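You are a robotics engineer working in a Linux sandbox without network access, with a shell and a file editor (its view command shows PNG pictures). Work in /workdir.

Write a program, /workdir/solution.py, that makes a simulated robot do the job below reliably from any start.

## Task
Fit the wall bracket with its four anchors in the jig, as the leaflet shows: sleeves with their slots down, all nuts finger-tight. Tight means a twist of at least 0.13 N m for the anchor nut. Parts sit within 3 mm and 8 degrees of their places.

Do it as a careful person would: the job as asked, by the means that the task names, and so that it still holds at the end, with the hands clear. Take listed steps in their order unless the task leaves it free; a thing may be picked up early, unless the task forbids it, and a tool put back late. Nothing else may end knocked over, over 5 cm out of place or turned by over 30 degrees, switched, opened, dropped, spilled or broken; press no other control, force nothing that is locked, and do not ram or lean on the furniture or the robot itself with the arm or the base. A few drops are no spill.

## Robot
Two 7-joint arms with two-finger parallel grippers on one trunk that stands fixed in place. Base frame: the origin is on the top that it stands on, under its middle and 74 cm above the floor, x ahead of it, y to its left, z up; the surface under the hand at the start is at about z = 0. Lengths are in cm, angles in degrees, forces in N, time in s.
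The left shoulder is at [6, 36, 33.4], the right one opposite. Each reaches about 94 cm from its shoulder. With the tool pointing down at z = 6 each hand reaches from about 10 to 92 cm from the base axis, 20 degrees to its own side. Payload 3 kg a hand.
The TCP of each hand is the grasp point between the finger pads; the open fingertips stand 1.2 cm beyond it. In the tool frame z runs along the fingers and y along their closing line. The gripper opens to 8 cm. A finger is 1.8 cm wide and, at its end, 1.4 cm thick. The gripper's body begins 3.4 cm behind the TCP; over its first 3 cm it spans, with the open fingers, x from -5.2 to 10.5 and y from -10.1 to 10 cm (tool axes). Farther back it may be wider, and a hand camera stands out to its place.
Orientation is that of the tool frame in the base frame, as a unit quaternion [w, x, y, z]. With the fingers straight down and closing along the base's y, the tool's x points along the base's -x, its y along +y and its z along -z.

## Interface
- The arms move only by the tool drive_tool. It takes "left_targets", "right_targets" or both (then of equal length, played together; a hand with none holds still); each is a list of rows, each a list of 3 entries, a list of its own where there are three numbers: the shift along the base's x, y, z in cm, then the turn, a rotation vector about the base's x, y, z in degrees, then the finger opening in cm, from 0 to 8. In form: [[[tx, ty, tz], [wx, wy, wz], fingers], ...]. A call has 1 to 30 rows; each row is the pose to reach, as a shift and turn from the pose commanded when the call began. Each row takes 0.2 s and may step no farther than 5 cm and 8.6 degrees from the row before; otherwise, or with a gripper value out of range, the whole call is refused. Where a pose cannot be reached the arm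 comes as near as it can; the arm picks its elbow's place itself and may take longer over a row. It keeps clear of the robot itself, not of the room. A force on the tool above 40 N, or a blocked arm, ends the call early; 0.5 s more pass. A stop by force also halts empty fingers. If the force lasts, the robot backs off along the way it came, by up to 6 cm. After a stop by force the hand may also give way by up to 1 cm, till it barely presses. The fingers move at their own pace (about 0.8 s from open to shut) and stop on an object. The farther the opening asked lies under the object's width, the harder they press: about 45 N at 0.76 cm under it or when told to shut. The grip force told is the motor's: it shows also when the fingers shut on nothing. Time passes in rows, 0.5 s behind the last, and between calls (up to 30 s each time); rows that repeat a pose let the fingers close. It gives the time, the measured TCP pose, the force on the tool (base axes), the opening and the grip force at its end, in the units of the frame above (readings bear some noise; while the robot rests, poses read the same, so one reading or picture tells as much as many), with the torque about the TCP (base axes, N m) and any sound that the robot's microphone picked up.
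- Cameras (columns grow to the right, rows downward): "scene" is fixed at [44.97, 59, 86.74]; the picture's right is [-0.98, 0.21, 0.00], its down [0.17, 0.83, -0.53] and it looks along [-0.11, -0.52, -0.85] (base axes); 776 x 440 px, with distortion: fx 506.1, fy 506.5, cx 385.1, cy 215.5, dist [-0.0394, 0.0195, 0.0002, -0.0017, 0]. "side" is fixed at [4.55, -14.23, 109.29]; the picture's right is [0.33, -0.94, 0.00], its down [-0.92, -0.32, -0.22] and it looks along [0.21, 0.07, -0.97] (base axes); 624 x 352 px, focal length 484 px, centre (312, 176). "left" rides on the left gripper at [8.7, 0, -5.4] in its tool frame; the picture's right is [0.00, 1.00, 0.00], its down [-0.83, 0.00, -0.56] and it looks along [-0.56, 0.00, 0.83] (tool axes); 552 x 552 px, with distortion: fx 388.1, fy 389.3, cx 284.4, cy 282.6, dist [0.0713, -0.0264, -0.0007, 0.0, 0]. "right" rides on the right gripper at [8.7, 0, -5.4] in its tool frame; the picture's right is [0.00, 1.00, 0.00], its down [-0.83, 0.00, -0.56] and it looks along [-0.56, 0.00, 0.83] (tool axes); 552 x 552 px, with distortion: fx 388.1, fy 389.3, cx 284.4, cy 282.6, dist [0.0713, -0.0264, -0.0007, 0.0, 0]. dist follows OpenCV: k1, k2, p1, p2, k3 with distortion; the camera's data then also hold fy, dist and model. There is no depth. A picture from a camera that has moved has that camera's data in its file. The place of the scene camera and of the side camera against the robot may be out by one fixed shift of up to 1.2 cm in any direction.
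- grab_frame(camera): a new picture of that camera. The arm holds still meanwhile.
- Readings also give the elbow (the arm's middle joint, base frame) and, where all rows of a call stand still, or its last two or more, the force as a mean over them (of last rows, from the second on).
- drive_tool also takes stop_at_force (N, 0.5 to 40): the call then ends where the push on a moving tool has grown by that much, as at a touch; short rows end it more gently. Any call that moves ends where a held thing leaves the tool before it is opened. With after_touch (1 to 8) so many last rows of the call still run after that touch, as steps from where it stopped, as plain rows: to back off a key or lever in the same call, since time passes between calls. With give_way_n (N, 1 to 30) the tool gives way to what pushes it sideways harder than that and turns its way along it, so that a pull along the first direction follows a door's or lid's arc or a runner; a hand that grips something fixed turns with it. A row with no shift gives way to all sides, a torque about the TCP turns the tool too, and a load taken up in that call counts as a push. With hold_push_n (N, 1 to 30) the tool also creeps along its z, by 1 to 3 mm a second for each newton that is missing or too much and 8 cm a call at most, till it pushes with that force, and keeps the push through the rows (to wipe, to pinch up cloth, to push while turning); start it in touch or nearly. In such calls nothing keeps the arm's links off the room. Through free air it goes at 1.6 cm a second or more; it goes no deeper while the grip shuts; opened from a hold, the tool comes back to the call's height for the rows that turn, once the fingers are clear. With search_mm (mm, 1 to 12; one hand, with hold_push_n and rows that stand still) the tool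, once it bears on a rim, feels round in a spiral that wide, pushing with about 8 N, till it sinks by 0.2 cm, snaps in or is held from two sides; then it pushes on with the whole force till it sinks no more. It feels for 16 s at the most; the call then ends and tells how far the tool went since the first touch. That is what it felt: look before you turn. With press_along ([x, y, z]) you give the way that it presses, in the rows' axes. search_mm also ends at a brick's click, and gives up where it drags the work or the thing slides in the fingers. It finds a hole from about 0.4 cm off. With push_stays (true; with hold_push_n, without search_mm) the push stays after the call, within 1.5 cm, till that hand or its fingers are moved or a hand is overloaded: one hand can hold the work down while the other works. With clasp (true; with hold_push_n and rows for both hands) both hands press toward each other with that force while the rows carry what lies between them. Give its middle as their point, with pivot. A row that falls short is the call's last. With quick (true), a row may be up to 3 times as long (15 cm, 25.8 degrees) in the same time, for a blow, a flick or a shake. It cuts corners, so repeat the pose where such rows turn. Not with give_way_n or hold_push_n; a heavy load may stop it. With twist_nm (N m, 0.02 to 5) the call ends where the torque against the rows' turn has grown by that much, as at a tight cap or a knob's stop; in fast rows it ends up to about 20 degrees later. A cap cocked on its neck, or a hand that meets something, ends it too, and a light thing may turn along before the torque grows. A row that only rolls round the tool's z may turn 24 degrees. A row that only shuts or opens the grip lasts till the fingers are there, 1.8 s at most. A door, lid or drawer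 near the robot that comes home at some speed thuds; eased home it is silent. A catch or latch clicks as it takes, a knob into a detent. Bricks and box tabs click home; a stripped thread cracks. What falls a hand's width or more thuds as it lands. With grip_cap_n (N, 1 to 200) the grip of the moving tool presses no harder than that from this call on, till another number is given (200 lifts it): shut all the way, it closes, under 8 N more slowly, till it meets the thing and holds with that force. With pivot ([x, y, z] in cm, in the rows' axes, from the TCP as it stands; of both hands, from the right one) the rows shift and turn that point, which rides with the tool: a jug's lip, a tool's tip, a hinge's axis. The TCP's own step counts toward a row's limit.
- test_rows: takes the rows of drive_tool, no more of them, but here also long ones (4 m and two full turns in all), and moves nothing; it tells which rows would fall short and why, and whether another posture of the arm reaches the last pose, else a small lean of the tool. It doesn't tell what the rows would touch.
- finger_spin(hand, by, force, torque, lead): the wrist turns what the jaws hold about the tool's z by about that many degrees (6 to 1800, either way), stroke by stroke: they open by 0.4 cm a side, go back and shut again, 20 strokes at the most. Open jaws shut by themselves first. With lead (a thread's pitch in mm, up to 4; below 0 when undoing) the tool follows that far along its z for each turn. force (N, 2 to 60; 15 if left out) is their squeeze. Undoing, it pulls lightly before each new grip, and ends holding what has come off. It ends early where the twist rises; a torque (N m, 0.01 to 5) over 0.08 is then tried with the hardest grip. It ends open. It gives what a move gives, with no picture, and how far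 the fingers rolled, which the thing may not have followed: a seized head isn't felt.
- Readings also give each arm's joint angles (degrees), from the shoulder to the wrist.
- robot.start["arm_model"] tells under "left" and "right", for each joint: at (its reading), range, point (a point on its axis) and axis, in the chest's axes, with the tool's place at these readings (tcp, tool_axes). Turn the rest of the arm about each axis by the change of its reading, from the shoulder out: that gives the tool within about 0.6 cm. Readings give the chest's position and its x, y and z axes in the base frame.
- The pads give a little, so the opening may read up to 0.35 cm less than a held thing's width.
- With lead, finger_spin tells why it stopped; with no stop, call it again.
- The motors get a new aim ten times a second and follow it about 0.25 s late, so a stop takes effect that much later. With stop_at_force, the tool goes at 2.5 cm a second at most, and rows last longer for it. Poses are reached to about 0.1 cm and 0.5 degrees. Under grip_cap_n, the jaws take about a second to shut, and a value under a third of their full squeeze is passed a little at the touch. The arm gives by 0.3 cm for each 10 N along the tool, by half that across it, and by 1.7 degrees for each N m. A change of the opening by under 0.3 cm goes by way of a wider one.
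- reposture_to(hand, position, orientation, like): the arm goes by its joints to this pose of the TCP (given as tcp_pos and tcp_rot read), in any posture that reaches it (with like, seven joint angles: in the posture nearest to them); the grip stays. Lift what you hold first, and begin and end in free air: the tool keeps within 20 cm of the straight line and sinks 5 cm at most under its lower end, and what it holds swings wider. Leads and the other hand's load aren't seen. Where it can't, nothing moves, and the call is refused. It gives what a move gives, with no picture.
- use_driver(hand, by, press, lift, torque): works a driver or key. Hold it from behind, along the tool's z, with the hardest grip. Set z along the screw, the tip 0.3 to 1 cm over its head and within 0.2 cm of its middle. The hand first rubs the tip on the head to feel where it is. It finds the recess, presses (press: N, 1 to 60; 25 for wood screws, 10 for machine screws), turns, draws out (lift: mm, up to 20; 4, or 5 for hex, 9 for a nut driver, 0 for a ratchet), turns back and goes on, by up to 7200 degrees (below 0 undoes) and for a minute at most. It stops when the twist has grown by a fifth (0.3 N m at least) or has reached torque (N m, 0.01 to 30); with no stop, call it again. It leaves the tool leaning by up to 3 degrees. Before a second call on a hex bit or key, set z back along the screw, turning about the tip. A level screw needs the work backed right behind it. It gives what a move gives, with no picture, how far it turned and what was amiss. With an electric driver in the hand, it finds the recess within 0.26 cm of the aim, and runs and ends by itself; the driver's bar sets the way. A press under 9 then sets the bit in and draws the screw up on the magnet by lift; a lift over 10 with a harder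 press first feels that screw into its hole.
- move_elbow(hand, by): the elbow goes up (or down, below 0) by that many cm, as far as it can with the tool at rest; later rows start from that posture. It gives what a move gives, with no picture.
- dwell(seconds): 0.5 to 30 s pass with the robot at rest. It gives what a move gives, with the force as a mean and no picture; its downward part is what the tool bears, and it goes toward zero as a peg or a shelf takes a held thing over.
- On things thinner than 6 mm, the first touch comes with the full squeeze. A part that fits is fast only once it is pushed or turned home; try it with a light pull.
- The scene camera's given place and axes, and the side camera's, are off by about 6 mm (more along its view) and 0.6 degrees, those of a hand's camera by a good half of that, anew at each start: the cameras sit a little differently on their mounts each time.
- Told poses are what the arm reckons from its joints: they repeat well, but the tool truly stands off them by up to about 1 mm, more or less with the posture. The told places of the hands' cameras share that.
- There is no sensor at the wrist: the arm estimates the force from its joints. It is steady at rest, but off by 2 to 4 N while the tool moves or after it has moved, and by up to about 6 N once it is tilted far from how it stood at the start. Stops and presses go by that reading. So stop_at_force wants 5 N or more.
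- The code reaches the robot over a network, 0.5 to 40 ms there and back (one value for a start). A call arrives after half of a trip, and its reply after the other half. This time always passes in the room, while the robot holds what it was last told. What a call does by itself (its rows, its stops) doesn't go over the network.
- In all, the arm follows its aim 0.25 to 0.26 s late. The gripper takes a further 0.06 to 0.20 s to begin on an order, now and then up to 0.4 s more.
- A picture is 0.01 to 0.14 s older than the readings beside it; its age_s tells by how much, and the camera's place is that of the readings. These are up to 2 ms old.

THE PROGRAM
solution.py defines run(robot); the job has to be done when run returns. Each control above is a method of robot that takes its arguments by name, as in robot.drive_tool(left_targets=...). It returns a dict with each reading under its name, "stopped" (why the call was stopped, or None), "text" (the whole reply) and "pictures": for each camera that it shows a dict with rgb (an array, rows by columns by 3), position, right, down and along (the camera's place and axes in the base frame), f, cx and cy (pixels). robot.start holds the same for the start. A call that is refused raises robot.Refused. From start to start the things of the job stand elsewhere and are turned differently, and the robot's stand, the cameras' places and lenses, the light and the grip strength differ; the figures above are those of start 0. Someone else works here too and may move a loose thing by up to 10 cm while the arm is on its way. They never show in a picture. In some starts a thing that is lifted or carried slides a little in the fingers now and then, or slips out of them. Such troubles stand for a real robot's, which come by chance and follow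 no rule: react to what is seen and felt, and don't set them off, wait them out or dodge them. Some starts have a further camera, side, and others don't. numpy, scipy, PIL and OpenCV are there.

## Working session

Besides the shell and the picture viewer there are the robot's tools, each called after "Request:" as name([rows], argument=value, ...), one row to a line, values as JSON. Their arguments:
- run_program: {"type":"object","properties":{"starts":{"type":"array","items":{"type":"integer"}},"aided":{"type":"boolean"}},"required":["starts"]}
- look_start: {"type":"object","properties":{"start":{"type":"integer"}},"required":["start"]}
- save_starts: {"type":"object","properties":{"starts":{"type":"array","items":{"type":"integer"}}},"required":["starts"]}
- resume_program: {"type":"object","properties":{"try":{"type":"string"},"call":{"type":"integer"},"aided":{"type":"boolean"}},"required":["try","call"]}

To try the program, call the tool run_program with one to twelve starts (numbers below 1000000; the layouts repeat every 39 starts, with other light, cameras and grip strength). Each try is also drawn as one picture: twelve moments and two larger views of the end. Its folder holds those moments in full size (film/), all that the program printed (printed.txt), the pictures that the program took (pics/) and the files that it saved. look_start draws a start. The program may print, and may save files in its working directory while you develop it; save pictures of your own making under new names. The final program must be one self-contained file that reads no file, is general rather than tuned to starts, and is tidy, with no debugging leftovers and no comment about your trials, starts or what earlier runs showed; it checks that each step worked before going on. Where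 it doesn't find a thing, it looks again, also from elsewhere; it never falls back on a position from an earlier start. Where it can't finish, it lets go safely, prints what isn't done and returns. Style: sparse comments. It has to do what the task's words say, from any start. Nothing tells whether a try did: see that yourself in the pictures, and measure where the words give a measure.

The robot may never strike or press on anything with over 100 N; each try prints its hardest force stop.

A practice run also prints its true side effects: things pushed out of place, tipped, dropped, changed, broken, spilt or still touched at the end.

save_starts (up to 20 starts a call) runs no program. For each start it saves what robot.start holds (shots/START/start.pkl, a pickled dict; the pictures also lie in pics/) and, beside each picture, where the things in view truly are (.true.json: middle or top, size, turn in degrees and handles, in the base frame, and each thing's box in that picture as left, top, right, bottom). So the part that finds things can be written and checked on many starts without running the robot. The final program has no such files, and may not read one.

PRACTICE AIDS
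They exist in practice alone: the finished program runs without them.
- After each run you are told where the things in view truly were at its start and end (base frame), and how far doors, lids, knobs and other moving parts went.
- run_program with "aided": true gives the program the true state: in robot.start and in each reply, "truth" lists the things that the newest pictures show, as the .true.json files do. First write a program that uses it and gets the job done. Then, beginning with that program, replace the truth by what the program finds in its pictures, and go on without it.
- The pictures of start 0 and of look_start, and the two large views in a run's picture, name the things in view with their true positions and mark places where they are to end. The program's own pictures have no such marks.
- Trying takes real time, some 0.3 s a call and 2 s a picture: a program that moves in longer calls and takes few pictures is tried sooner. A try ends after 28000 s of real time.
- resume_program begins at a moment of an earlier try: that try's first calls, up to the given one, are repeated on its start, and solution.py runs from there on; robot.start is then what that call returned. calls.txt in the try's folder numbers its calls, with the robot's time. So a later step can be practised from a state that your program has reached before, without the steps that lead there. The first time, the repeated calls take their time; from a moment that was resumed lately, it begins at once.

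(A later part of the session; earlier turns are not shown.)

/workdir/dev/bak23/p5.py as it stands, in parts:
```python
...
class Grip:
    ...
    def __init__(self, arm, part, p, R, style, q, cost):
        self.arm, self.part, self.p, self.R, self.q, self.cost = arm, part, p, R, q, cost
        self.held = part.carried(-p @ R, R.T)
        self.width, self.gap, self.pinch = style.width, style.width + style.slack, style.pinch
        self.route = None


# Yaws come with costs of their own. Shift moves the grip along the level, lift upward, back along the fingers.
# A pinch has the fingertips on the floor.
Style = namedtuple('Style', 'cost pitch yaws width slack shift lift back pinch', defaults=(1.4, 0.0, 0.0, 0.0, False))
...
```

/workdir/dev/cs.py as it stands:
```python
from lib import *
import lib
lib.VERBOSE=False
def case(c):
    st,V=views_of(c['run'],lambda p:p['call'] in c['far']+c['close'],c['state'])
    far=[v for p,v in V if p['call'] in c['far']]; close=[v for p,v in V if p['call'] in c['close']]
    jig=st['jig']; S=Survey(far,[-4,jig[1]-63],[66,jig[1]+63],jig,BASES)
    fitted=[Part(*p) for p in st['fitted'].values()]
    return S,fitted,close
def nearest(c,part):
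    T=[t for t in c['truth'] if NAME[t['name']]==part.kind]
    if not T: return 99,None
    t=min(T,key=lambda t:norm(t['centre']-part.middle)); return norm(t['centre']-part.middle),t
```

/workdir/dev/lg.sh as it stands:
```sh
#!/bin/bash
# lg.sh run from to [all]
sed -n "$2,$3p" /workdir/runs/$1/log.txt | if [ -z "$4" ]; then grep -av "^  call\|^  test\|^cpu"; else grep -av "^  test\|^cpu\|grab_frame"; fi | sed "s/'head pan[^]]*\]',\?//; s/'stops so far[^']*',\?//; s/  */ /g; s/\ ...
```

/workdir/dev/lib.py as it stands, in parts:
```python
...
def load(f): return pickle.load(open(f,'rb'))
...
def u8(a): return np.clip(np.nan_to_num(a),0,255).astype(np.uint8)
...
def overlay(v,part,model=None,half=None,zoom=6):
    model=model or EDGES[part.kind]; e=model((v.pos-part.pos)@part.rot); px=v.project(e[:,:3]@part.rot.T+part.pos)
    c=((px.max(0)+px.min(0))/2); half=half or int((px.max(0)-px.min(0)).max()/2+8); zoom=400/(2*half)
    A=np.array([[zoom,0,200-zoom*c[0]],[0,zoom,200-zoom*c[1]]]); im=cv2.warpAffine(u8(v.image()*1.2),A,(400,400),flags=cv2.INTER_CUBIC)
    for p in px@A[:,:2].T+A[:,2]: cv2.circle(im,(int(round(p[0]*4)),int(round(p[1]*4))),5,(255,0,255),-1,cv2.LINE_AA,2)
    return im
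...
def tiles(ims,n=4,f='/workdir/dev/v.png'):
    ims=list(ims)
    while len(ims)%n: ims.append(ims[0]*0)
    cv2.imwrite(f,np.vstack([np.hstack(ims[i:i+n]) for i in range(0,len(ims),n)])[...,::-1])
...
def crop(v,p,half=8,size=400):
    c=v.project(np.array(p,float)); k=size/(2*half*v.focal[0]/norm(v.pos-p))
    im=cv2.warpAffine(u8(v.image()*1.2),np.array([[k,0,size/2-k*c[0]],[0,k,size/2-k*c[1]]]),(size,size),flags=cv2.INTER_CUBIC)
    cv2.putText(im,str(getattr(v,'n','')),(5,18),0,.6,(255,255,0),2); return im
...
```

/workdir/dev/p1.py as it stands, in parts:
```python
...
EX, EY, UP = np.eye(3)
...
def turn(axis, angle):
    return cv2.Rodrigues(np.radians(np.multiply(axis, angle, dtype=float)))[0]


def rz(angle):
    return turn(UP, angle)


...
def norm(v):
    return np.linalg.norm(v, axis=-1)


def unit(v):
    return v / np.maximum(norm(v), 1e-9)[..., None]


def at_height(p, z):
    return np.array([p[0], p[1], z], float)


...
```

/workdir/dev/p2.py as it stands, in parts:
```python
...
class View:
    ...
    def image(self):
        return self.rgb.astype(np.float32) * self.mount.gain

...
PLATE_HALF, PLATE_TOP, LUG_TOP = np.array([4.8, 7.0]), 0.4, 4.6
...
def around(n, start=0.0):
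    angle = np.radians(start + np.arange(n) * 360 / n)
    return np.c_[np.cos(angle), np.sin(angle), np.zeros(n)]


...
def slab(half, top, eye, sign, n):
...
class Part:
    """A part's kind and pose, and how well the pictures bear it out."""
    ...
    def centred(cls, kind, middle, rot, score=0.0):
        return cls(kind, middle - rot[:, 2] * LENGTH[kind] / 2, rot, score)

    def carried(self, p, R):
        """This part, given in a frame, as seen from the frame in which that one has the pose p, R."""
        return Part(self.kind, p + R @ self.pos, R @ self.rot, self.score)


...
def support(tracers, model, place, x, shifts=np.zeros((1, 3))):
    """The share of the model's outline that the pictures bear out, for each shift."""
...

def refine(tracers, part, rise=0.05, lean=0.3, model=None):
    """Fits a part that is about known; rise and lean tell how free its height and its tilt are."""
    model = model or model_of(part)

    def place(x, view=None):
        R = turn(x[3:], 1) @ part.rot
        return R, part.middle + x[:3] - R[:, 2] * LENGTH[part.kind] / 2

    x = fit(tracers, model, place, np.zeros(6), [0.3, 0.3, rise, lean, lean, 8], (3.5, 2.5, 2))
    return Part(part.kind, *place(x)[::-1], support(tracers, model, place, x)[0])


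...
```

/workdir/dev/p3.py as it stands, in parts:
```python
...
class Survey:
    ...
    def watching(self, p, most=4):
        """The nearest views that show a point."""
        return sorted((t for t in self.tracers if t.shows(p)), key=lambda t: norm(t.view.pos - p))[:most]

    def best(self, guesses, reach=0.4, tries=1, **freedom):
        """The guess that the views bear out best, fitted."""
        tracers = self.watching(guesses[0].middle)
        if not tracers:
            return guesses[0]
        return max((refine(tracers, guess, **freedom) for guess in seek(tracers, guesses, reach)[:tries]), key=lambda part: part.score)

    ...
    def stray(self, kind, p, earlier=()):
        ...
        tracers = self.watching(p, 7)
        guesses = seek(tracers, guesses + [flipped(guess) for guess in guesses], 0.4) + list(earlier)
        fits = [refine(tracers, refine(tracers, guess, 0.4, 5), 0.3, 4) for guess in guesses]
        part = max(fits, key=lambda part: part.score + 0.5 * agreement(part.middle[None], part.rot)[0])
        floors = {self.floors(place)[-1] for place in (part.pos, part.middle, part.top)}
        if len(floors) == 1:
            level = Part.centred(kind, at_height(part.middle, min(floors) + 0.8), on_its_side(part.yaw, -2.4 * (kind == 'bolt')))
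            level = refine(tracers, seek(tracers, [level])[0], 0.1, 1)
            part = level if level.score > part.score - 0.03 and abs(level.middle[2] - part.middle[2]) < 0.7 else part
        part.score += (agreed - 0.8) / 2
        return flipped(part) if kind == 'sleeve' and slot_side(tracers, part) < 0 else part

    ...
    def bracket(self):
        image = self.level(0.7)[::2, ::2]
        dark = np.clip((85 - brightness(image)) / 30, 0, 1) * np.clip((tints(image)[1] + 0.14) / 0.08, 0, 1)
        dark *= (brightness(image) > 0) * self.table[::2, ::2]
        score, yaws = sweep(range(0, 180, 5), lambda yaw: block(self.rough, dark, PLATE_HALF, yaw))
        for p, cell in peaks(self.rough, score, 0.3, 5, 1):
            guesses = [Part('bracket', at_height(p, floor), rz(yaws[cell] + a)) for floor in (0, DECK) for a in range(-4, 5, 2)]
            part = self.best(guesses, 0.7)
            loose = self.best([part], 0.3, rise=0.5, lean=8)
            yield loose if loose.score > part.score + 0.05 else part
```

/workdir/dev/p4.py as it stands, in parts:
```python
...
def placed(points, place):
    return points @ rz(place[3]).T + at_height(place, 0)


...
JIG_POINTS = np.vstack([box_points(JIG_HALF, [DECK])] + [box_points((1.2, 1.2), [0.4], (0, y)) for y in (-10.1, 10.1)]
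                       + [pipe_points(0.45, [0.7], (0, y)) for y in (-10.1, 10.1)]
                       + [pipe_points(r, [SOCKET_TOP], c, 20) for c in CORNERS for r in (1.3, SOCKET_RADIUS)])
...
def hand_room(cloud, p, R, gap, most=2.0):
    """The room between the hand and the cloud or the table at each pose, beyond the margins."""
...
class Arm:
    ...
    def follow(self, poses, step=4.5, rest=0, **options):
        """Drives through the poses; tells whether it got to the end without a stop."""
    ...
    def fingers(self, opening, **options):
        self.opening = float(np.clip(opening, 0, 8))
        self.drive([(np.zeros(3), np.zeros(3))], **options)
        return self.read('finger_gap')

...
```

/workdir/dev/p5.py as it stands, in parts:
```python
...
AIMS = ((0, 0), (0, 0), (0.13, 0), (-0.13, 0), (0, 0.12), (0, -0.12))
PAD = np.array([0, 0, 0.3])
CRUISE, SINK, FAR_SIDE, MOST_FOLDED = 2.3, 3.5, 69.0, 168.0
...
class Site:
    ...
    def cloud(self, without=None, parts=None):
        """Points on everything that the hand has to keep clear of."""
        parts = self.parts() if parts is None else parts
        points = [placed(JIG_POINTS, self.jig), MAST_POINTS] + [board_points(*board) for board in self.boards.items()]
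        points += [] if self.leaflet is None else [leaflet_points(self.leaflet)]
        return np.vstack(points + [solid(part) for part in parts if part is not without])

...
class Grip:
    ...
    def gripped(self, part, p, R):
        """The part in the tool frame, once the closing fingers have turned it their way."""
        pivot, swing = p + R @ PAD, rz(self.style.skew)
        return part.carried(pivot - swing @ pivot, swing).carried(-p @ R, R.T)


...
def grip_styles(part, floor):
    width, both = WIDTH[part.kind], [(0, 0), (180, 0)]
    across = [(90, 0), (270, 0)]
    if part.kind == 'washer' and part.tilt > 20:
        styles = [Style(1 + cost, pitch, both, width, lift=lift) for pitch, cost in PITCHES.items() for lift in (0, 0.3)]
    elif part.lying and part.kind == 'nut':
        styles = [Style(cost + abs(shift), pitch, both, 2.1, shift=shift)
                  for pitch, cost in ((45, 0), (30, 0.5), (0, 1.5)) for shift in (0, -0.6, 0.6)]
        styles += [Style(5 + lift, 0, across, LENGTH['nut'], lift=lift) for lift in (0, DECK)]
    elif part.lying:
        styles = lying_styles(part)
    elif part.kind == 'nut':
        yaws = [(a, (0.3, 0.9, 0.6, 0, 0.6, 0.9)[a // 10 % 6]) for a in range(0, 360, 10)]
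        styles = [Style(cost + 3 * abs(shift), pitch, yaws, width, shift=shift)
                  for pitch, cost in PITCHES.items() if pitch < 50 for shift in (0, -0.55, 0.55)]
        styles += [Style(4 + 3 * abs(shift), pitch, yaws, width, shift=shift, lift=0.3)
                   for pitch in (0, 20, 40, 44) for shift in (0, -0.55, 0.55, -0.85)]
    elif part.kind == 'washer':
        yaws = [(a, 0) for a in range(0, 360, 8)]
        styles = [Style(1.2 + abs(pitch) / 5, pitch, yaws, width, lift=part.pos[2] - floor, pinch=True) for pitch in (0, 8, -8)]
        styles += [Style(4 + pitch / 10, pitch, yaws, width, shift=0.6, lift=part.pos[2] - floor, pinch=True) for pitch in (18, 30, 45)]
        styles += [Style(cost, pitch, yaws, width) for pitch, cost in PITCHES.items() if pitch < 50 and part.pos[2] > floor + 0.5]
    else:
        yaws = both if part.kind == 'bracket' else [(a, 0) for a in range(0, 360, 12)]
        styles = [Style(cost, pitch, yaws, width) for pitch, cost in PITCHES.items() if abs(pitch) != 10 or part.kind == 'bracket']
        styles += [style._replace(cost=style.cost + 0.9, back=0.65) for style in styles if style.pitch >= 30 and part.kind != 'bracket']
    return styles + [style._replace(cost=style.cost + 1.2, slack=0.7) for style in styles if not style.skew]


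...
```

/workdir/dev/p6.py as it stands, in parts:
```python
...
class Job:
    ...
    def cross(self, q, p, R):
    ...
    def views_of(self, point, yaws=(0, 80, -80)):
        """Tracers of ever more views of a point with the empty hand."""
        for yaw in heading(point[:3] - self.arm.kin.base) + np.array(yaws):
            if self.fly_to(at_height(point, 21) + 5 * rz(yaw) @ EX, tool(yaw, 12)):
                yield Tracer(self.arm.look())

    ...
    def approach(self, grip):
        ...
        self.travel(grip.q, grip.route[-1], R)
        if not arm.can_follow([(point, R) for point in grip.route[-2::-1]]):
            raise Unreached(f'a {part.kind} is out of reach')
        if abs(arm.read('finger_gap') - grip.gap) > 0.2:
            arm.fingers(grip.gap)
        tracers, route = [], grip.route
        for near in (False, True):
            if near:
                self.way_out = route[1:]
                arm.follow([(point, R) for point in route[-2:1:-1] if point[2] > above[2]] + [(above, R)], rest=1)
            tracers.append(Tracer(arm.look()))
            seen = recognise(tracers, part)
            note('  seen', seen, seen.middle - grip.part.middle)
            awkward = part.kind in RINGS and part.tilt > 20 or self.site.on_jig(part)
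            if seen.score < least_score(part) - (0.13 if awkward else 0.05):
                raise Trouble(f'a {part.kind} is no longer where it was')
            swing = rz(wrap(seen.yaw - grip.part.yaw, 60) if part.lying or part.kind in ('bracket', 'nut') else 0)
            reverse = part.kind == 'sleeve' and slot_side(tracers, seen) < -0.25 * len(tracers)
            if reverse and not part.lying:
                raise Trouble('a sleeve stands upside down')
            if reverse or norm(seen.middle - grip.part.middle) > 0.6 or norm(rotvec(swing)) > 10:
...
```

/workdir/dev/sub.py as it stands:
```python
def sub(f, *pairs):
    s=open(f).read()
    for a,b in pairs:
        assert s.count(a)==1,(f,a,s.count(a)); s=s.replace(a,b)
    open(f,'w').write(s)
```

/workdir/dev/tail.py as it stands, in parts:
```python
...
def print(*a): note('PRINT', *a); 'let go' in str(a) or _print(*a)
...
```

```bash
cd /workdir/dev; python3 - <<'E'
from sub import sub
sub('p3.py',("level.score > part.score - 0.03","level.score > part.score - 0.07"))
E
sed -n 1,75p p4.py; W=220 ./lg.sh 024_start448 106 121; cat > t_x.py <<'E'
from cs import *
st,V=views_of('024_start448',lambda p:'approach' in p['by'] and norm(p['tcp'][:2]-[32.9,-14.8])<2,0)
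print(st['jig'],[ (p['call'],p['gap']) for p,v in V])
tiles([u8(v.image()*1.2) for p,v in V[1::2]][:3],3)
E
python3 t_x.py
```

```text
def box_points(half, heights, middle=(0, 0), spacing=0.5):
    x, y = (c + np.linspace(-h, h, int(2 * h / spacing) + 2) for c, h in zip(middle, half))
    return np.array(list(itertools.product(x, y, heights)))


def pipe_points(radius, heights, middle=(0, 0), n=12):
    return np.vstack([radius * around(n) + at_height(middle, z) for z in heights])


def placed(points, place):
    return points @ rz(place[3]).T + at_height(place, 0)


SOLIDS = {
    'bolt': np.vstack([pipe_points(1.08, (0, 0.8)), pipe_points(0.6, np.linspace(1.4, 9.4, 13), n=8)]),
    'sleeve': pipe_points(0.8, np.linspace(0, 6, 10)),
    'bracket': np.vstack([box_points(PLATE_HALF, [0, PLATE_TOP])]
                         + [box_points((np.sqrt(2.3 ** 2 - max(z - 2.3, 0) ** 2) + 0.01, 0.22), [z], (0, y))
                            for y in (-1.43, 1.43) for z in (1.2, 2.3, 3.0, 3.6, 4.1, 4.45, 4.59)]),
    'washer': pipe_points(1.3, (0, 0.25), n=16),
    'nut': pipe_points(1.05, (0, 0.5, 1))}
JIG_POINTS = np.vstack([box_points(JIG_HALF, [DECK])] + [box_points((1.2, 1.2), [0.4], (0, y)) for y in (-10.1, 10.1)]
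                       + [pipe_points(0.45, [0.7], (0, y)) for y in (-10.1, 10.1)]
                       + [pipe_points(r, [SOCKET_TOP], c, 20) for c in CORNERS for r in (1.3, SOCKET_RADIUS)])
MAST_POINTS = np.vstack([pipe_points(5.5, (1, 3, 5, 7), n=24), box_points((9.8, 2.7), (8, 11.3), (-1.5, 0), 1.0)]
                        + [pipe_points(2.3, [z], (2.9 - 0.23 * z, 0), 8) for z in range(12, 80, 2)])


def solid(part):
    return SOLIDS[part.kind] @ part.rot.T + part.pos


def board_points(name, place):
    half, top = BOARDS[name]
    extra = {'rack': [box_points(half, [top / 2], spacing=1.0)], 'pegs': [pipe_points(0.5, [2.8], p) for p in STATIONS],
             'washers': [box_points((0.55, 10), [RAIL], (2.5, 0))]}
    return placed(np.vstack([box_points(half, [top])] + extra[name]), place)


def leaflet_points(place):
    points = box_points(LEAFLET_HALF, [0], spacing=1.2)
    points[:, 2] = np.minimum((points[:, 0] + LEAFLET_HALF[0]) * np.tan(np.radians(LEAFLET_SLOPE)), 25.5)
    sides = points[np.abs(points[:, 1]) > LEAFLET_HALF[1] - 0.1]
    return placed(np.vstack([points] + [sides * [1, 1, k] for k in np.arange(0, 1, 0.1)]), place)


def hand_boxes(gap):
    """The hand's half on its +y side: low corner, high corner and the margin to keep. The fingers come first."""
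    g = gap / 2
    return [((-0.9, g, -0.6), (0.9, g + 1.4, 1.2), 0.12), ((-1.0, g + 0.1, -2.0), (1.0, g + 2.05, -0.6), 0.15),
            ((-1.05, g + 0.3, -3.4), (1.05, g + 2.7, -2.0), 0.2), ((-3.2, 0, -10.5), (3.2, 10.1, -3.4), 0.4),
            ((-5.2, 0, -8.3), (-3.0, 1.8, -4.5), 0.35), ((3.0, 0, -9.0), (7.0, 1.0, -4.6), 0.4),
            ((6.9, 0, -7.2), (10.5, 1.5, -3.6), 0.4), ((-4.8, 0, -21.0), (4.8, 4.8, -10.5), 0.8),
            ((-4.0, 0, -16.0), (4.0, 8.8, -11.0), 0.8)]


def hand_corners(gap, first=0):
    corners = np.array([c for low, high, _ in hand_boxes(gap)[first:] for c in itertools.product(*zip(low, high))])
    return np.vstack([corners, corners * [1, -1, 1]])


def lowest(R, gap, held=None):
    """How far the hand and its load reach below the TCP."""
    points = hand_corners(gap) if held is None else np.vstack([hand_corners(gap), solid(held)])
    return -(R[..., 2, :] @ points.T).min(-1)


def hand_room(cloud, p, R, gap, most=2.0):
    """The room between the hand and the cloud or the table at each pose, beyond the margins."""
    room = np.minimum((p[:, 2:] + R[:, 2] @ hand_corners(gap, 3).T).min(1) - 0.35, most)
    floor = (p[:, 2] - lowest(R, gap)).min() - most
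    cloud = cloud[(cloud[:, 2] > floor) & ((cloud > p.min(0) - 24) & (cloud < p.max(0) + 24)).all(1)].astype(np.float32)
    for k in np.nonzero(room > 0)[0]:
pick left <nut [32.92 -14.79 1.68] y28 t0 s0.72> yaw -32 pitch 0 cost 2.45 [62.1 20.11 -0. 122.04 -0. 37.85 30.41]
 TRUTH nut [32.8, -14.8, 1.7] y148 t0
 seen <nut [32.85 -14.85 1.68] y28 t0 s0.67> [-0.07 -0.06 -0. ]
 TRUTH nut [32.8, -14.8, 1.7] y148 t0
 seen <nut [32.89 -14.81 1.67] y28 t0 s0.68> [-0.03 -0.02 -0.01]
PRINT Trying again: the fingers met something on the way to a nut
[ 32.01 -12.02   0.01  -0.01] [(94, 3.31), (96, 3.31), (158, 3.25), (160, 3.25), (200, 3.28), (202, 3.28), (245, 3.28), (247, 3.28), (287, 2.55), (289, 2.55)]
```

View /workdir/dev/v.png

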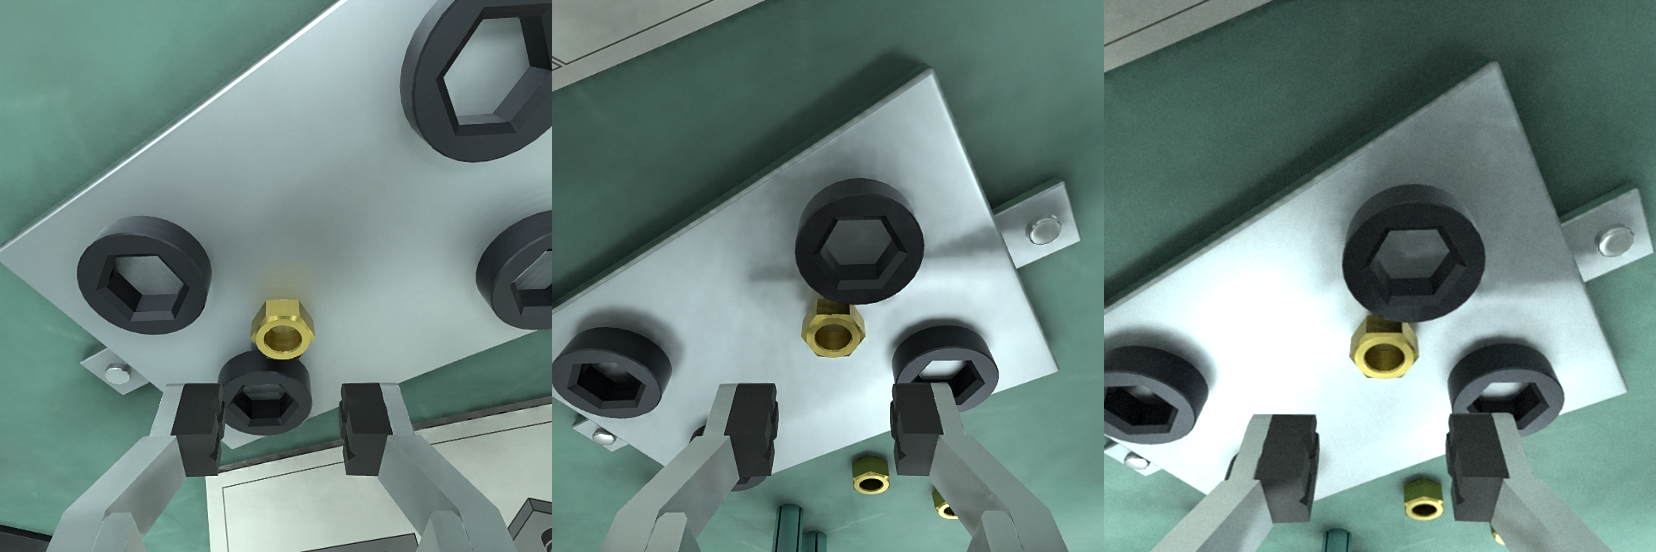

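```bash
cd /workdir/dev; sed -n 75,90p p4.py; grep -n "drive_tool" ../runs/024_start448/calls.txt | sed -n 1,3p | cut -c1-200; sed -n 96,100p ../runs/024_start448/calls.txt | cut -c1-400; cat > t_x.py <<'E'
from cs import *
st,V=views_of('024_start448',lambda p:'approach' in p['by'] and norm(p['tcp'][:2]-[32.9,-14.8])<2,0)
J=placed(JIG_POINTS,st['jig'])
for p,v in V[1::2]:
    P=at_height(v.tcp,2.55); loc=(J-P)@v.rot; top=loc[J[:,2]>2]
    g=p['gap']/2; d=np.maximum(np.maximum(np.abs(top[:,0])-.9,0),0); e=np.maximum(np.maximum(g-np.abs(top[:,1]),np.abs(top[:,1])-g-1.4),0)
    k=np.hypot(d,e).argmin()
    print(p['call'],v.tcp,p['gap'],hand_room(J,P[None],v.rot[None],p['gap']),np.hypot(d,e).min(),top[k])
E
python3 t_x.py
```

```text
    for k in np.nonzero(room > 0)[0]:
        local = (cloud - p[k].astype(np.float32)) @ R[k].astype(np.float32)
        local[:, 1] = np.abs(local[:, 1])
        local = local[(local[:, 2] < 1.2 + most) & (np.abs(local[:, :2]) < 10.5 + most).all(1)]
        for low, high, margin in hand_boxes(gap) if len(local) else ():
            outside = np.maximum(np.maximum(np.float32(low) - local, local - np.float32(high)), 0)
            room[k] = min(room[k], np.sqrt(np.einsum('ij,ij->i', outside, outside).min()) - margin)
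            if room[k] < 0:
                break
    return room


# Points in the hand, and how far the robot keeps each from the axis of an arm's foot and of the column above it.
GUARDS = np.array([[0, y, -0.25, 11.0, 9.5] for y in (-2.4, 0, 2.4)] + [[0, y, -5.1, 12.25, 10.4] for y in np.linspace(-7.8, 7.8, 5)]
                  + [[0, 0, z, 14.95, 14.95] for z in (-6, -11, -16, -21)] + [[9.2, 0, -6.6, 11.4, 9.0]])
FOOT, COLUMN, TRUNK = 10.5, 42.0, np.array([0.3, 0, 5.1])
1:1 1.0 s drive_tool
2:2 2.1 s drive_tool
74:74 124.8 s drive_tool
96 148.0 s grab_frame
97 150.2 s drive_tool
98 151.2 s drive_tool
99 152.9 s drive_tool
100 153.7 s drive_tool
96 [ 32.87 -14.92   5.73] 3.31 [-0.04] 0.07750291838094037 [ 0.65 -3.13  0.32]
160 [ 32.72 -14.85   5.81] 3.25 [-0.12] 0.0 [-0.88  2.67  0.35]
202 [ 32.81 -14.81   5.83] 3.28 [-0.08] 0.04097719264563693 [-0.94  2.75  0.35]
247 [ 32.81 -14.84   5.74] 3.28 [-0.05] 0.06665050716707399 [ 0.97 -2.72  0.36]
289 [ 32.82 -14.94   5.79] 2.55 [-0.] 0.11570285919091061 [ 0.09 -2.79  0.34]
```

```bash
cd /workdir/dev; python3 - <<'E'
from sub import sub
sub('p6.py',('''        self.way_out = route[1:]
        arm.follow([(point, R) for point in (above, route[1])], step=1.0, stop_at_force=10)
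''','''        self.way_out = route[1:]
        if not grip.style.skew and hand_room(self.site.cloud(grip.part), route[:1], R[None], grip.gap)[0] < 0.15:
            arm.fingers(grip.width + NARROW)
        arm.follow([(point, R) for point in (above, route[1])], step=1.0, stop_at_force=10)
'''))
sub('p5.py',('slack=0.7) for style in styles if not style.skew]','slack=NARROW) for style in styles if not style.skew]'),("PAD = np.array([0, 0, 0.3])","PAD, NARROW = np.array([0, 0, 0.3]), 0.7"))
E
sed -n 90,310p p4.py
```

```text
FOOT, COLUMN, TRUNK = 10.5, 42.0, np.array([0.3, 0, 5.1])
FULL_GRIP = 200
# Leaning back with the forearm up, an arm is out of the other's way. The robot keeps the other's links this far from it.
PARKED, LINK_GUARDS = np.array([0.0, -45, 0, 60, 0, 100, 0]), np.r_[[19] * 11, 17.5, 17, 16, 14, 14]


def steps(start, end, slow):
    """Points on a way down, close together around the heights where a touch is likely."""
    heights = [start[2]]
    while heights[-1] > end[2]:
        room = min(abs(heights[-1] - z + 0.1) for z in slow)
        heights.append(max(heights[-1] - np.clip(room - 0.45, 0.14, 0.45), end[2]))
    return [end + (start - end) * (z - end[2]) / (start[2] - end[2]) for z in heights[1:]] or [end]


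class Arm:
    """One arm: what it can reach, and how it is moved."""

    def __init__(self, robot, hand, readings):
        self.robot, self.hand, self.readings = robot, hand, readings
        self.side = 1 if hand == 'left' else -1
        self.kin = Kinematics(readings['arm_model'][hand], np.array(readings['chest position']), np.array(readings['chest axes']))
        self.base = self.kin.base + [0.5, -0.7 * self.side, 0]
        self.opening = min(8.0, self.read('finger_gap'))
        self.mount, self.other, self.jig, self.held, self.width = Mount(), None, None, None, 0.0
        self.parked, self.cap = False, FULL_GRIP

    def read(self, name):
        return self.readings[f'{self.hand}_{name}']

    def pose(self):
        return np.array(self.read('tcp_pos'), float), Rotation.from_quat(np.roll(self.read('tcp_rot'), -1)).as_matrix()

    def joints(self):
        return np.array(self.read('joint angles'), float)

    def seeds(self, p, R):
        bearing, q = heading(p - self.kin.base), np.tile([0.0, 0, 0, 130, 0, 55, 0], (len(p), 1))
        middle = (self.kin.low[6] + self.kin.high[6]) / 2
        q[:, 0] = bearing * self.kin.axes[0, 2]
        q[:, 6] = middle + wrap(self.roll_sense() * (heading(R[:, :, 1]) - 90 - bearing) - middle)
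        return q

    def is_at(self, p, R):
        here, turned = self.pose()
        return norm(here - p) < 0.8 and norm(rotvec(R @ turned.T)) < 4

    def nominal(self):
        """The posture for the tool's pose that has the elbow up."""
        p, R = (value[None] for value in self.pose())
        seed = self.seeds(p, R)
        seed[0, 6] = self.joints()[6] + wrap(seed[0, 6] - self.joints()[6])
        q, solved = self.kin.solve(p, R, seed, 24)
        return q[0] if solved[0] and abs(q[0, 2]) < 70 else self.joints()

    def roll_sense(self):
        """How the last joint's reading follows the yaw of a hand that points down."""
        return -np.sign(self.kin.axes[6] @ self.kin.rot[:, 2])

    def roll_left(self, q, way):
        """How far the last joint can still turn the hand's yaw up (way 1) or down (way -1)."""
        return self.kin.high[6] - q[..., 6] if way * self.roll_sense() > 0 else q[..., 6] - self.kin.low[6]

    def links(self, q):
        """Points along the arm from the shoulder to the hand."""
        tcp, rot, points, _ = self.kin.forward(q)
        chain = [points[:, 1], points[:, 3], points[:, 4], tcp - 21 * rot[:, :, 2], tcp - 7 * rot[:, :, 2]]
        return np.stack([a + (b - a) * k / n for a, b, n in zip(chain, chain[1:], (4, 7, 2, 3)) for k in range(1, n + 1)], 1)

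    def body_room(self, p, R):
        """The room between the hand and the robot's bases and trunk."""
        points = p[:, None] + GUARDS[:, :3] @ R.transpose(0, 2, 1)
        posts = [(at_height(arm.base, top), GUARDS[:, k]) for arm in (self, self.other) for top, k in ((FOOT, 3), (COLUMN, 4))]
        rooms = [norm(np.maximum(points - top, [-999, -999, 0])) - guard for top, guard in posts + [(TRUNK, GUARDS[:, 3] - 4.8)]]
        return np.min(rooms, (0, 2)) - 0.1

    def link_room(self, q, cloud):
        """The room around the arm's links, with the other arm parked."""
        links, tall = self.links(q), cloud[cloud[:, 2] > 5]
        room = np.minimum(cKDTree(tall).query(links[:, :-3])[0].min(1), links[:, :-3, 2].min(1)) - 7.5
        other = np.vstack([self.other.kin.points[1], self.other.links(PARKED)[0]])
        return np.minimum(room, (cKDTree(other).query(links)[0] - LINK_GUARDS).min(1))

    def rest(self):
        """A folded posture over the arm's own end of the table."""
        bearing = 50 * self.side
        p, R = at_height(self.kin.base + 35 * rz(bearing) @ EX, 42)[None], tool(bearing)[None]
        return self.kin.solve(p, R, self.seeds(p, R))[0][0]

    def hub(self, q, most=45):
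        """A posture high over the open table, on the side that q is turned to."""
        bearing = heading(self.kin.forward(q)[0][0] - self.kin.base)
        return np.r_[np.clip(bearing, -most, most) * self.kin.axes[0, 2], self.rest()[1:6], q[6]]

    def rate(self, p, R, gap, cloud, seed=None):
        """Postures for tool poses, and a cost that is infinite where they can't be taken."""
        q, cost = np.zeros((len(p), 7)), np.full(len(p), np.inf)
        body = self.body_room(p, R)
        k = np.nonzero((body > 0) & (norm(p - self.kin.base) < 100))[0]
        if len(k):
            q[k], solved = self.kin.solve(p[k], R[k], self.seeds(p[k], R[k]) if seed is None else seed, 24)
            rolls = np.minimum(self.roll_left(q[k], 1), self.roll_left(q[k], -1))
            k = k[solved & (np.abs(q[k, 2]) < np.interp(q[k, 3], (160, 170), (60, 20))) & (np.abs(q[k, 4]) < 115) & (q[k, 3] > 22) & (rolls > 12)]
        if len(k):
            room = np.minimum(hand_room(cloud, p[k], R[k], gap), self.link_room(q[k], cloud))
            slack = np.minimum(q[k] - self.kin.low, self.kin.high - q[k]).min(1)
            strain = np.clip(1 - slack / 15, 0, 1) + np.clip(1 - body[k] / 1.5, 0, 1) + np.clip(1.3 - q[k, 3] / 60, 0, 1)
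            strain += np.clip(np.abs(q[k, 2]) / 20 - 1, 0, 2)
            cost[k] = np.where(room > 0, 2 * np.clip(1 - room / 1.2, 0, 1) ** 2 + strain, np.inf)
        return q, cost

    def call(self, name, **arguments):
        reply = getattr(self.robot, name)(**arguments)
        self.readings.update({key: value for key, value in reply.items() if key.startswith(HANDS)})
        note('  call', self.hand, name, reply.get('clock'), self.pose()[0], self.read('finger_gap'), self.read('grasp_force'), self.read('ft_force'), self.joints(), remarks(reply))
        if self.held is not None and self.read('finger_gap') < self.width - 0.45:
            kind, self.held = self.held.kind, None
            raise Trouble(f'a {kind} slipped out of the fingers')
        return reply

    def drive(self, rows, **options):
        rows = [[[float(v) for v in shift], [float(v) for v in turned], float(self.opening)] for shift, turned in rows]
        return self.call('drive_tool', **{self.hand + '_targets': rows}, **options)

    def rows(self, poses, step):
        """Rows from where the tool is, each with the number of the pose that it leads to."""
        here, turned = self.pose()
        p0, R0, out = here, turned, []
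        for index, (p, R) in enumerate(poses):
            w = rotvec(R @ R0.T)
            n = max(1, int(np.ceil(max(norm(p - p0) / step, norm(w) / 8.0))))
            out += [((p0 + (p - p0) * k / n - here, rotvec(turn(w, k / n) @ R0 @ turned.T)), index + (k == n)) for k in range(1, n + 1)]
            p0, R0 = p, R
        return out

    def follow(self, poses, step=4.5, rest=0, **options):
        """Drives through the poses; tells whether it got to the end without a stop."""
        for _ in range(8):
            rows = self.rows(poses, step)
            batch = [row for row, _ in rows[:21]]
            reply = self.drive(batch + batch[-1:] * rest * (len(rows) <= 21), **options)
            if reply['stopped'] and not options:
                raise Trouble('the arm met something')
            if reply['stopped']:
                return False
            if len(rows) <= 21:
                break
            poses = poses[rows[20][1]:]
        if not self.is_at(*poses[-1]):
            raise Unreached('a pose was out of reach')
        return True

    def move(self, p, R=None, **how):
        return self.follow([(np.array(p, float), self.pose()[1] if R is None else R)], **how)

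    def settle(self, p, R, point=np.zeros(3)):
        """Brings a point of the tool closely to where it is at the pose p, R."""
        self.move(p, R, rest=1)
        for _ in range(3):
            here, turned = self.pose()
            miss = p + R @ point - here - turned @ point
            if norm(miss[:2]) < 0.035 and norm(rotvec(R @ turned.T)) < 0.6:
                break
            self.move(p, R, rest=1) if norm(rotvec(R @ turned.T)) > 0.6 else self.move(here + miss, rest=1)

    def descend(self, z, step=0.15, force=7.0):
        """Goes straight down to the height z unless it touches something first."""
        p, R = self.pose()
        return p[2] <= z or self.move(at_height(p, z), R, step=step, stop_at_force=force)

    def roll(self, angle, axis, shift=np.zeros(3), step=24.0):
        """Turns the tool about an upright axis while it shifts; tells whether it got to the end without a stop."""
        lever = self.pose()[0] - axis
        shares = np.linspace(0, 1, max(1, int(np.ceil(abs(angle) / step))) + 1)[1:]
        rows = [(rz(angle * k) @ lever - lever + shift * k, angle * k * UP) for k in shares]
        return not self.drive(rows + rows[-1:], quick=True)['stopped']

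    def fingers(self, opening, **options):
        self.opening = float(np.clip(opening, 0, 8))
        self.drive([(np.zeros(3), np.zeros(3))], **options)
        return self.read('finger_gap')

    def shut(self, force=FULL_GRIP):
        options, self.cap = {} if force == self.cap else {'grip_cap_n': force}, force
        return self.fingers(0, **options)

    def let_go(self, opening):
        self.held = None
        self.fingers(opening)

    def can_follow(self, poses):
        p0, R0 = self.pose()
        rows = [[list(map(float, p - p0)), list(map(float, rotvec(R @ R0.T))), self.opening] for p, R in poses]
        text = self.robot.test_rows(**{self.hand + '_targets': rows})['text']
        note('  test', text)
        return 'fall short' not in text

    def reposture(self, q, p=None, R=None):
        """Goes by the joints; tells whether the robot found a way."""
        if p is None:
            p, R = (value[0] for value in self.kin.forward(q)[:2])
        try:
            reply = self.call('reposture_to', hand=self.hand, position=list(map(float, p)), like=list(map(float, q)),
                              orientation=list(map(float, np.roll(Rotation.from_matrix(R).as_quat(), 1))))
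        except self.robot.Refused:
            return False
        return not reply['stopped']

    def raise_elbow(self):
        try:
            self.call('move_elbow', hand=self.hand, by=15.0)
        except self.robot.Refused:
            pass

    def look(self):
        picture = self.call('grab_frame', camera=self.hand)['pictures'][self.hand]
        return View(picture, self.pose()[0], self.read('finger_gap'), self.mount)
```

```bash
cd /workdir/runs; cat 0[01]*/printed.txt 02[0-3]*/printed.txt 2>/dev/null | grep -a "slipped" | sort | uniq -c; ls -d 0[01]* 02[0-3]* | wc -l; cd ../dev; cat > t_br.py <<'E'
from cs import *
C=load('all24.pkl'); ims=[]
for i in map(int,sys.argv[1:]):
    c=C[i]; S,fitted,close=case(c); S.parts=list(fitted); t0=time.time()
    t=[t for t in c['truth'] if 'bracket' in t['name']][0]
    B=list(S.bracket()); print(i,t['centre'],t['yaw'],t['tilt'],B,round(time.time()-t0,1))
    ims+=([overlay(tr.view,B[0]) if B else crop(tr.view,t['centre'],10) for tr in S.watching(np.array(t['centre']),3)]*3)[:3]
tiles([cv2.resize(i,(280,280)) for i in ims],6)
E
python3 t_br.py 83 84 26 27
```

```text
      1     raise Trouble(f'a {kind} slipped out of the fingers')
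      1 <run_path>.Trouble: a bolt slipped out of the fingers
     12 Trying again: a bolt slipped out of the fingers
      9 Trying again: a nut slipped out of the fingers
      6 Trying again: a sleeve slipped out of the fingers
      5 Trying again: a washer slipped out of the fingers
103
83 [41.4, -24.2, 3.5] 89.0 9 [<bracket [ 41.3  -23.94   3.53] y177 t0 s0.22>] 0.6
84 [41.4, -24.2, 3.5] 89.0 9 [<bracket [ 41.31 -24.25   3.61] y-2 t5 s0.31>] 0.6
26 [27.6, -8.6, 6.8] -83.0 42 [<bracket [29.2  -7.83  2.3 ] y8 t0 s0.11>] 0.6
27 [27.6, -8.6, 6.8] -83.0 42 [<bracket [27.88 -7.62  3.47] y6 t0 s0.14>] 0.4
```

View /workdir/dev/v.png

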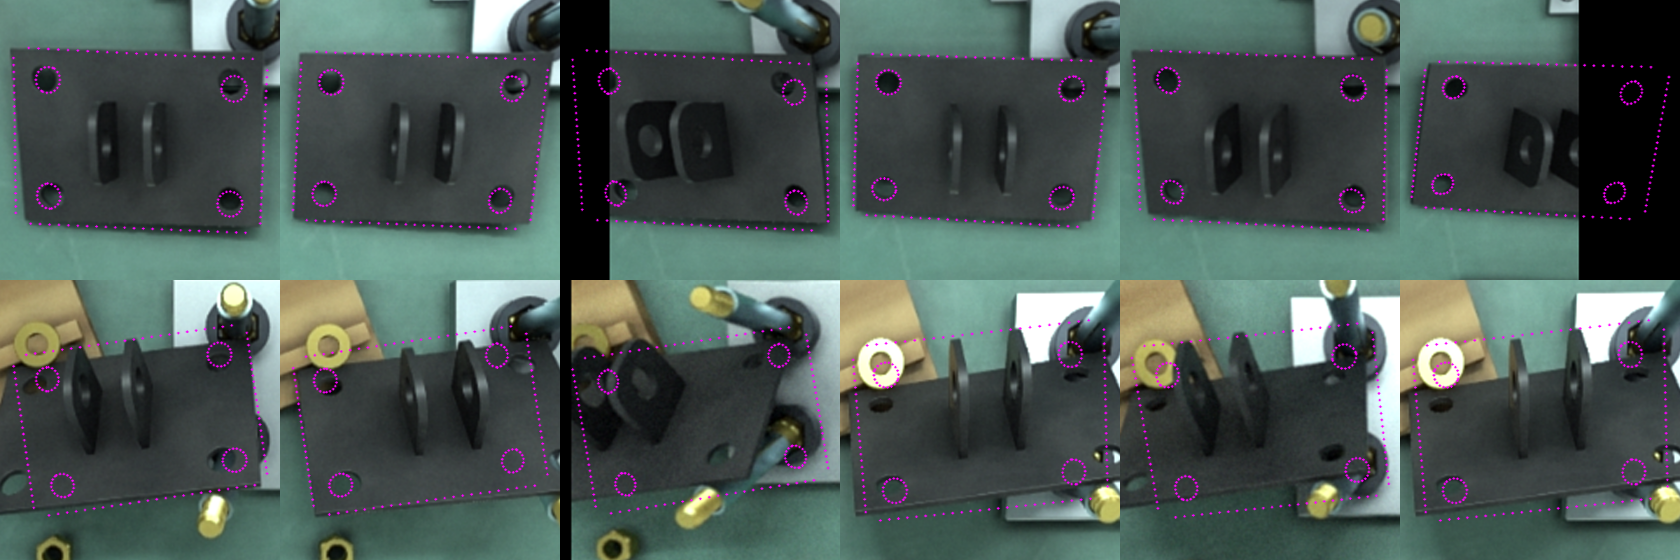

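```bash
cd /workdir/dev; sed -n 1,45p p1.py; python3 - <<'E'
from sub import sub
sub('p2.py',('''def refine(tracers, part, rise=0.05, lean=0.3, model=None):
    """Fits a part that is about known; rise and lean tell how free its height and its tilt are."""
''','''def refine(tracers, part, rise=0.05, lean=0.3, model=None, reaches=(3.5, 2.5, 2)):
    """Fits a part that is about known; rise and lean tell how free its height and its tilt are."""
'''),("[0.3, 0.3, rise, lean, lean, 8], (3.5, 2.5, 2))","[0.3, 0.3, rise, lean, lean, 8], reaches)"))
sub('p3.py',('''            loose = self.best([part], 0.3, rise=0.5, lean=8)
            yield loose if loose.score > part.score + 0.05 else part
''','''            leans = [turn(part.rot @ way, angle) for way in around(8) for angle in (12, 35)] if part.score < 0.5 else []
            guesses = [Part('bracket', part.pos + UP * 5 * norm(lean[2, :2]), lean @ part.rot) for lean in [np.eye(3), *leans]]
            tracers = self.watching(part.middle)
            fits = [refine(tracers, guess, 1, 10, reaches=(20, 16, 12, 9, 6, 4, 2.5, 2)) for guess in guesses if tracers]
            yield max([part, *fits], key=lambda other: other.score + 0.05 * (other is part))
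'''))
sub('p5.py',('''        pivot, swing = p + R @ PAD, rz(self.style.skew)
        return part.carried(pivot - swing @ pivot, swing).carried(-p @ R, R.T)
''','''        held = part.carried(-p @ R, R.T)
        if part.kind == 'washer' or abs(held.axis[1]) > 0.92:
            return held
        face = held.rot[:, 1] * held.rot[1, 1] if part.kind == 'bracket' else EY - held.axis * held.axis[1]
        swing = Rotation.align_vectors([EY], [face])[0].as_matrix()
        return held.carried(PAD - swing @ PAD, swing)
'''))
E
python3 -c "import scipy; print(scipy.__version__)"; python3 t_br.py 83 84 26 27 0 11
```

```text
"""Fits the wall bracket with its four anchors in the jig. Lengths in cm, angles in degrees."""
import itertools
from collections import namedtuple
from contextlib import suppress

import cv2
import numpy as np
from scipy.ndimage import map_coordinates, maximum_filter
from scipy.spatial import cKDTree
from scipy.spatial.transform import Rotation

HANDS = ('left', 'right')
EX, EY, UP = np.eye(3)


class Trouble(Exception):
    """A step did not work out."""


class Unreached(Trouble):
    """The arm fell short of a pose."""


def turn(axis, angle):
    return cv2.Rodrigues(np.radians(np.multiply(axis, angle, dtype=float)))[0]


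def rz(angle):
    return turn(UP, angle)


def rotvec(R):
    return Rotation.from_matrix(R).as_rotvec(degrees=True)


def tool(yaw, pitch=0.0):
    """Fingers down; a positive pitch leans them toward the camera's side."""
    return rz(yaw) @ turn(EY, pitch) @ np.diag([-1.0, 1.0, -1.0])


def wrap(angle, period=360.0):
    return (angle + period / 2) % period - period / 2


def heading(v):
1.16.1
83 [41.4, -24.2, 3.5] 89.0 9 [<bracket [ 41.3  -23.94   3.53] y177 t0 s0.22>] 2.0
84 [41.4, -24.2, 3.5] 89.0 9 [<bracket [ 41.38 -24.35   3.52] y-1 t8 s0.32>] 1.2
26 [27.6, -8.6, 6.8] -83.0 42 [<bracket [27.62 -8.57  6.66] y2 t43 s0.36>] 2.0
27 [27.6, -8.6, 6.8] -83.0 42 [<bracket [27.88 -7.62  3.47] y6 t0 s0.14>] 1.5
0 [39.9, -21.5, 2.3] -94.0 0 [<bracket [ 40.   -21.47   2.24] y177 t0 s0.59>] 0.7
11 [42.6, -8.4, 2.3] -77.0 0 [<bracket [42.69 -8.26  2.27] y13 t0 s0.57>] 0.5
```

```bash
cd /workdir/dev; python3 - <<'E'
from sub import sub
sub('p5.py',('''        swing = Rotation.align_vectors([EY], [face])[0].as_matrix()
''','''        swing = turn(unit(np.cross(face, EY)), np.degrees(np.arctan2(norm(face[::2]), face[1])))
'''))
E
sed -n 45,60p p1.py; cat > t_br2.py <<'E'
from cs import *
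C=load('all24.pkl'); ims=[]
for i in map(int,sys.argv[1:]):
    c=C[i]; S,fitted,close=case(c); S.parts=list(fitted); t0=time.time()
    t=[t for t in c['truth'] if 'bracket' in t['name']][0]
    part=list(S.bracket())[0]; tr=S.watching(part.middle); best=None
    part=Part.centred('bracket',np.array(t['centre']),rz(t['yaw']+90))
    for way in around(12):
        g=Part.centred('bracket',part.middle,turn(way,t['tilt'])@part.rot); f=refine(tr,g,.3,3,reaches=(6,4,2.5,2))
        if best is None or f.score>best.score: best=f
    print(i,best,best.axis,[round(support([x],lambda e:slab(PLATE_HALF,PLATE_TOP,e,1,24),lambda x,v:(best.rot,best.pos),None)[0],2) for x in tr])
    ims+=([overlay(x.view,best) for x in tr]*3)[:3]
tiles([cv2.resize(i,(400,400)) for i in ims],3)
E
python3 t_br2.py 83 27
```

```text
def heading(v):
    return np.degrees(np.arctan2(v[..., 1], v[..., 0]))


def norm(v):
    return np.linalg.norm(v, axis=-1)


def unit(v):
    return v / np.maximum(norm(v), 1e-9)[..., None]


def at_height(p, z):
    return np.array([p[0], p[1], z], float)


83 <bracket [ 41.42 -24.17   3.36] y179 t10 s0.25> [ 0.14 -0.09  0.99] [np.float64(0.48), np.float64(0.48), np.float64(0.36), np.float64(0.42)]
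27 <bracket [27.62 -8.45  7.1 ] y14 t43 s0.20> [-0.68 -0.02  0.73] [np.float64(0.31), np.float64(0.33), np.float64(0.15)]
```

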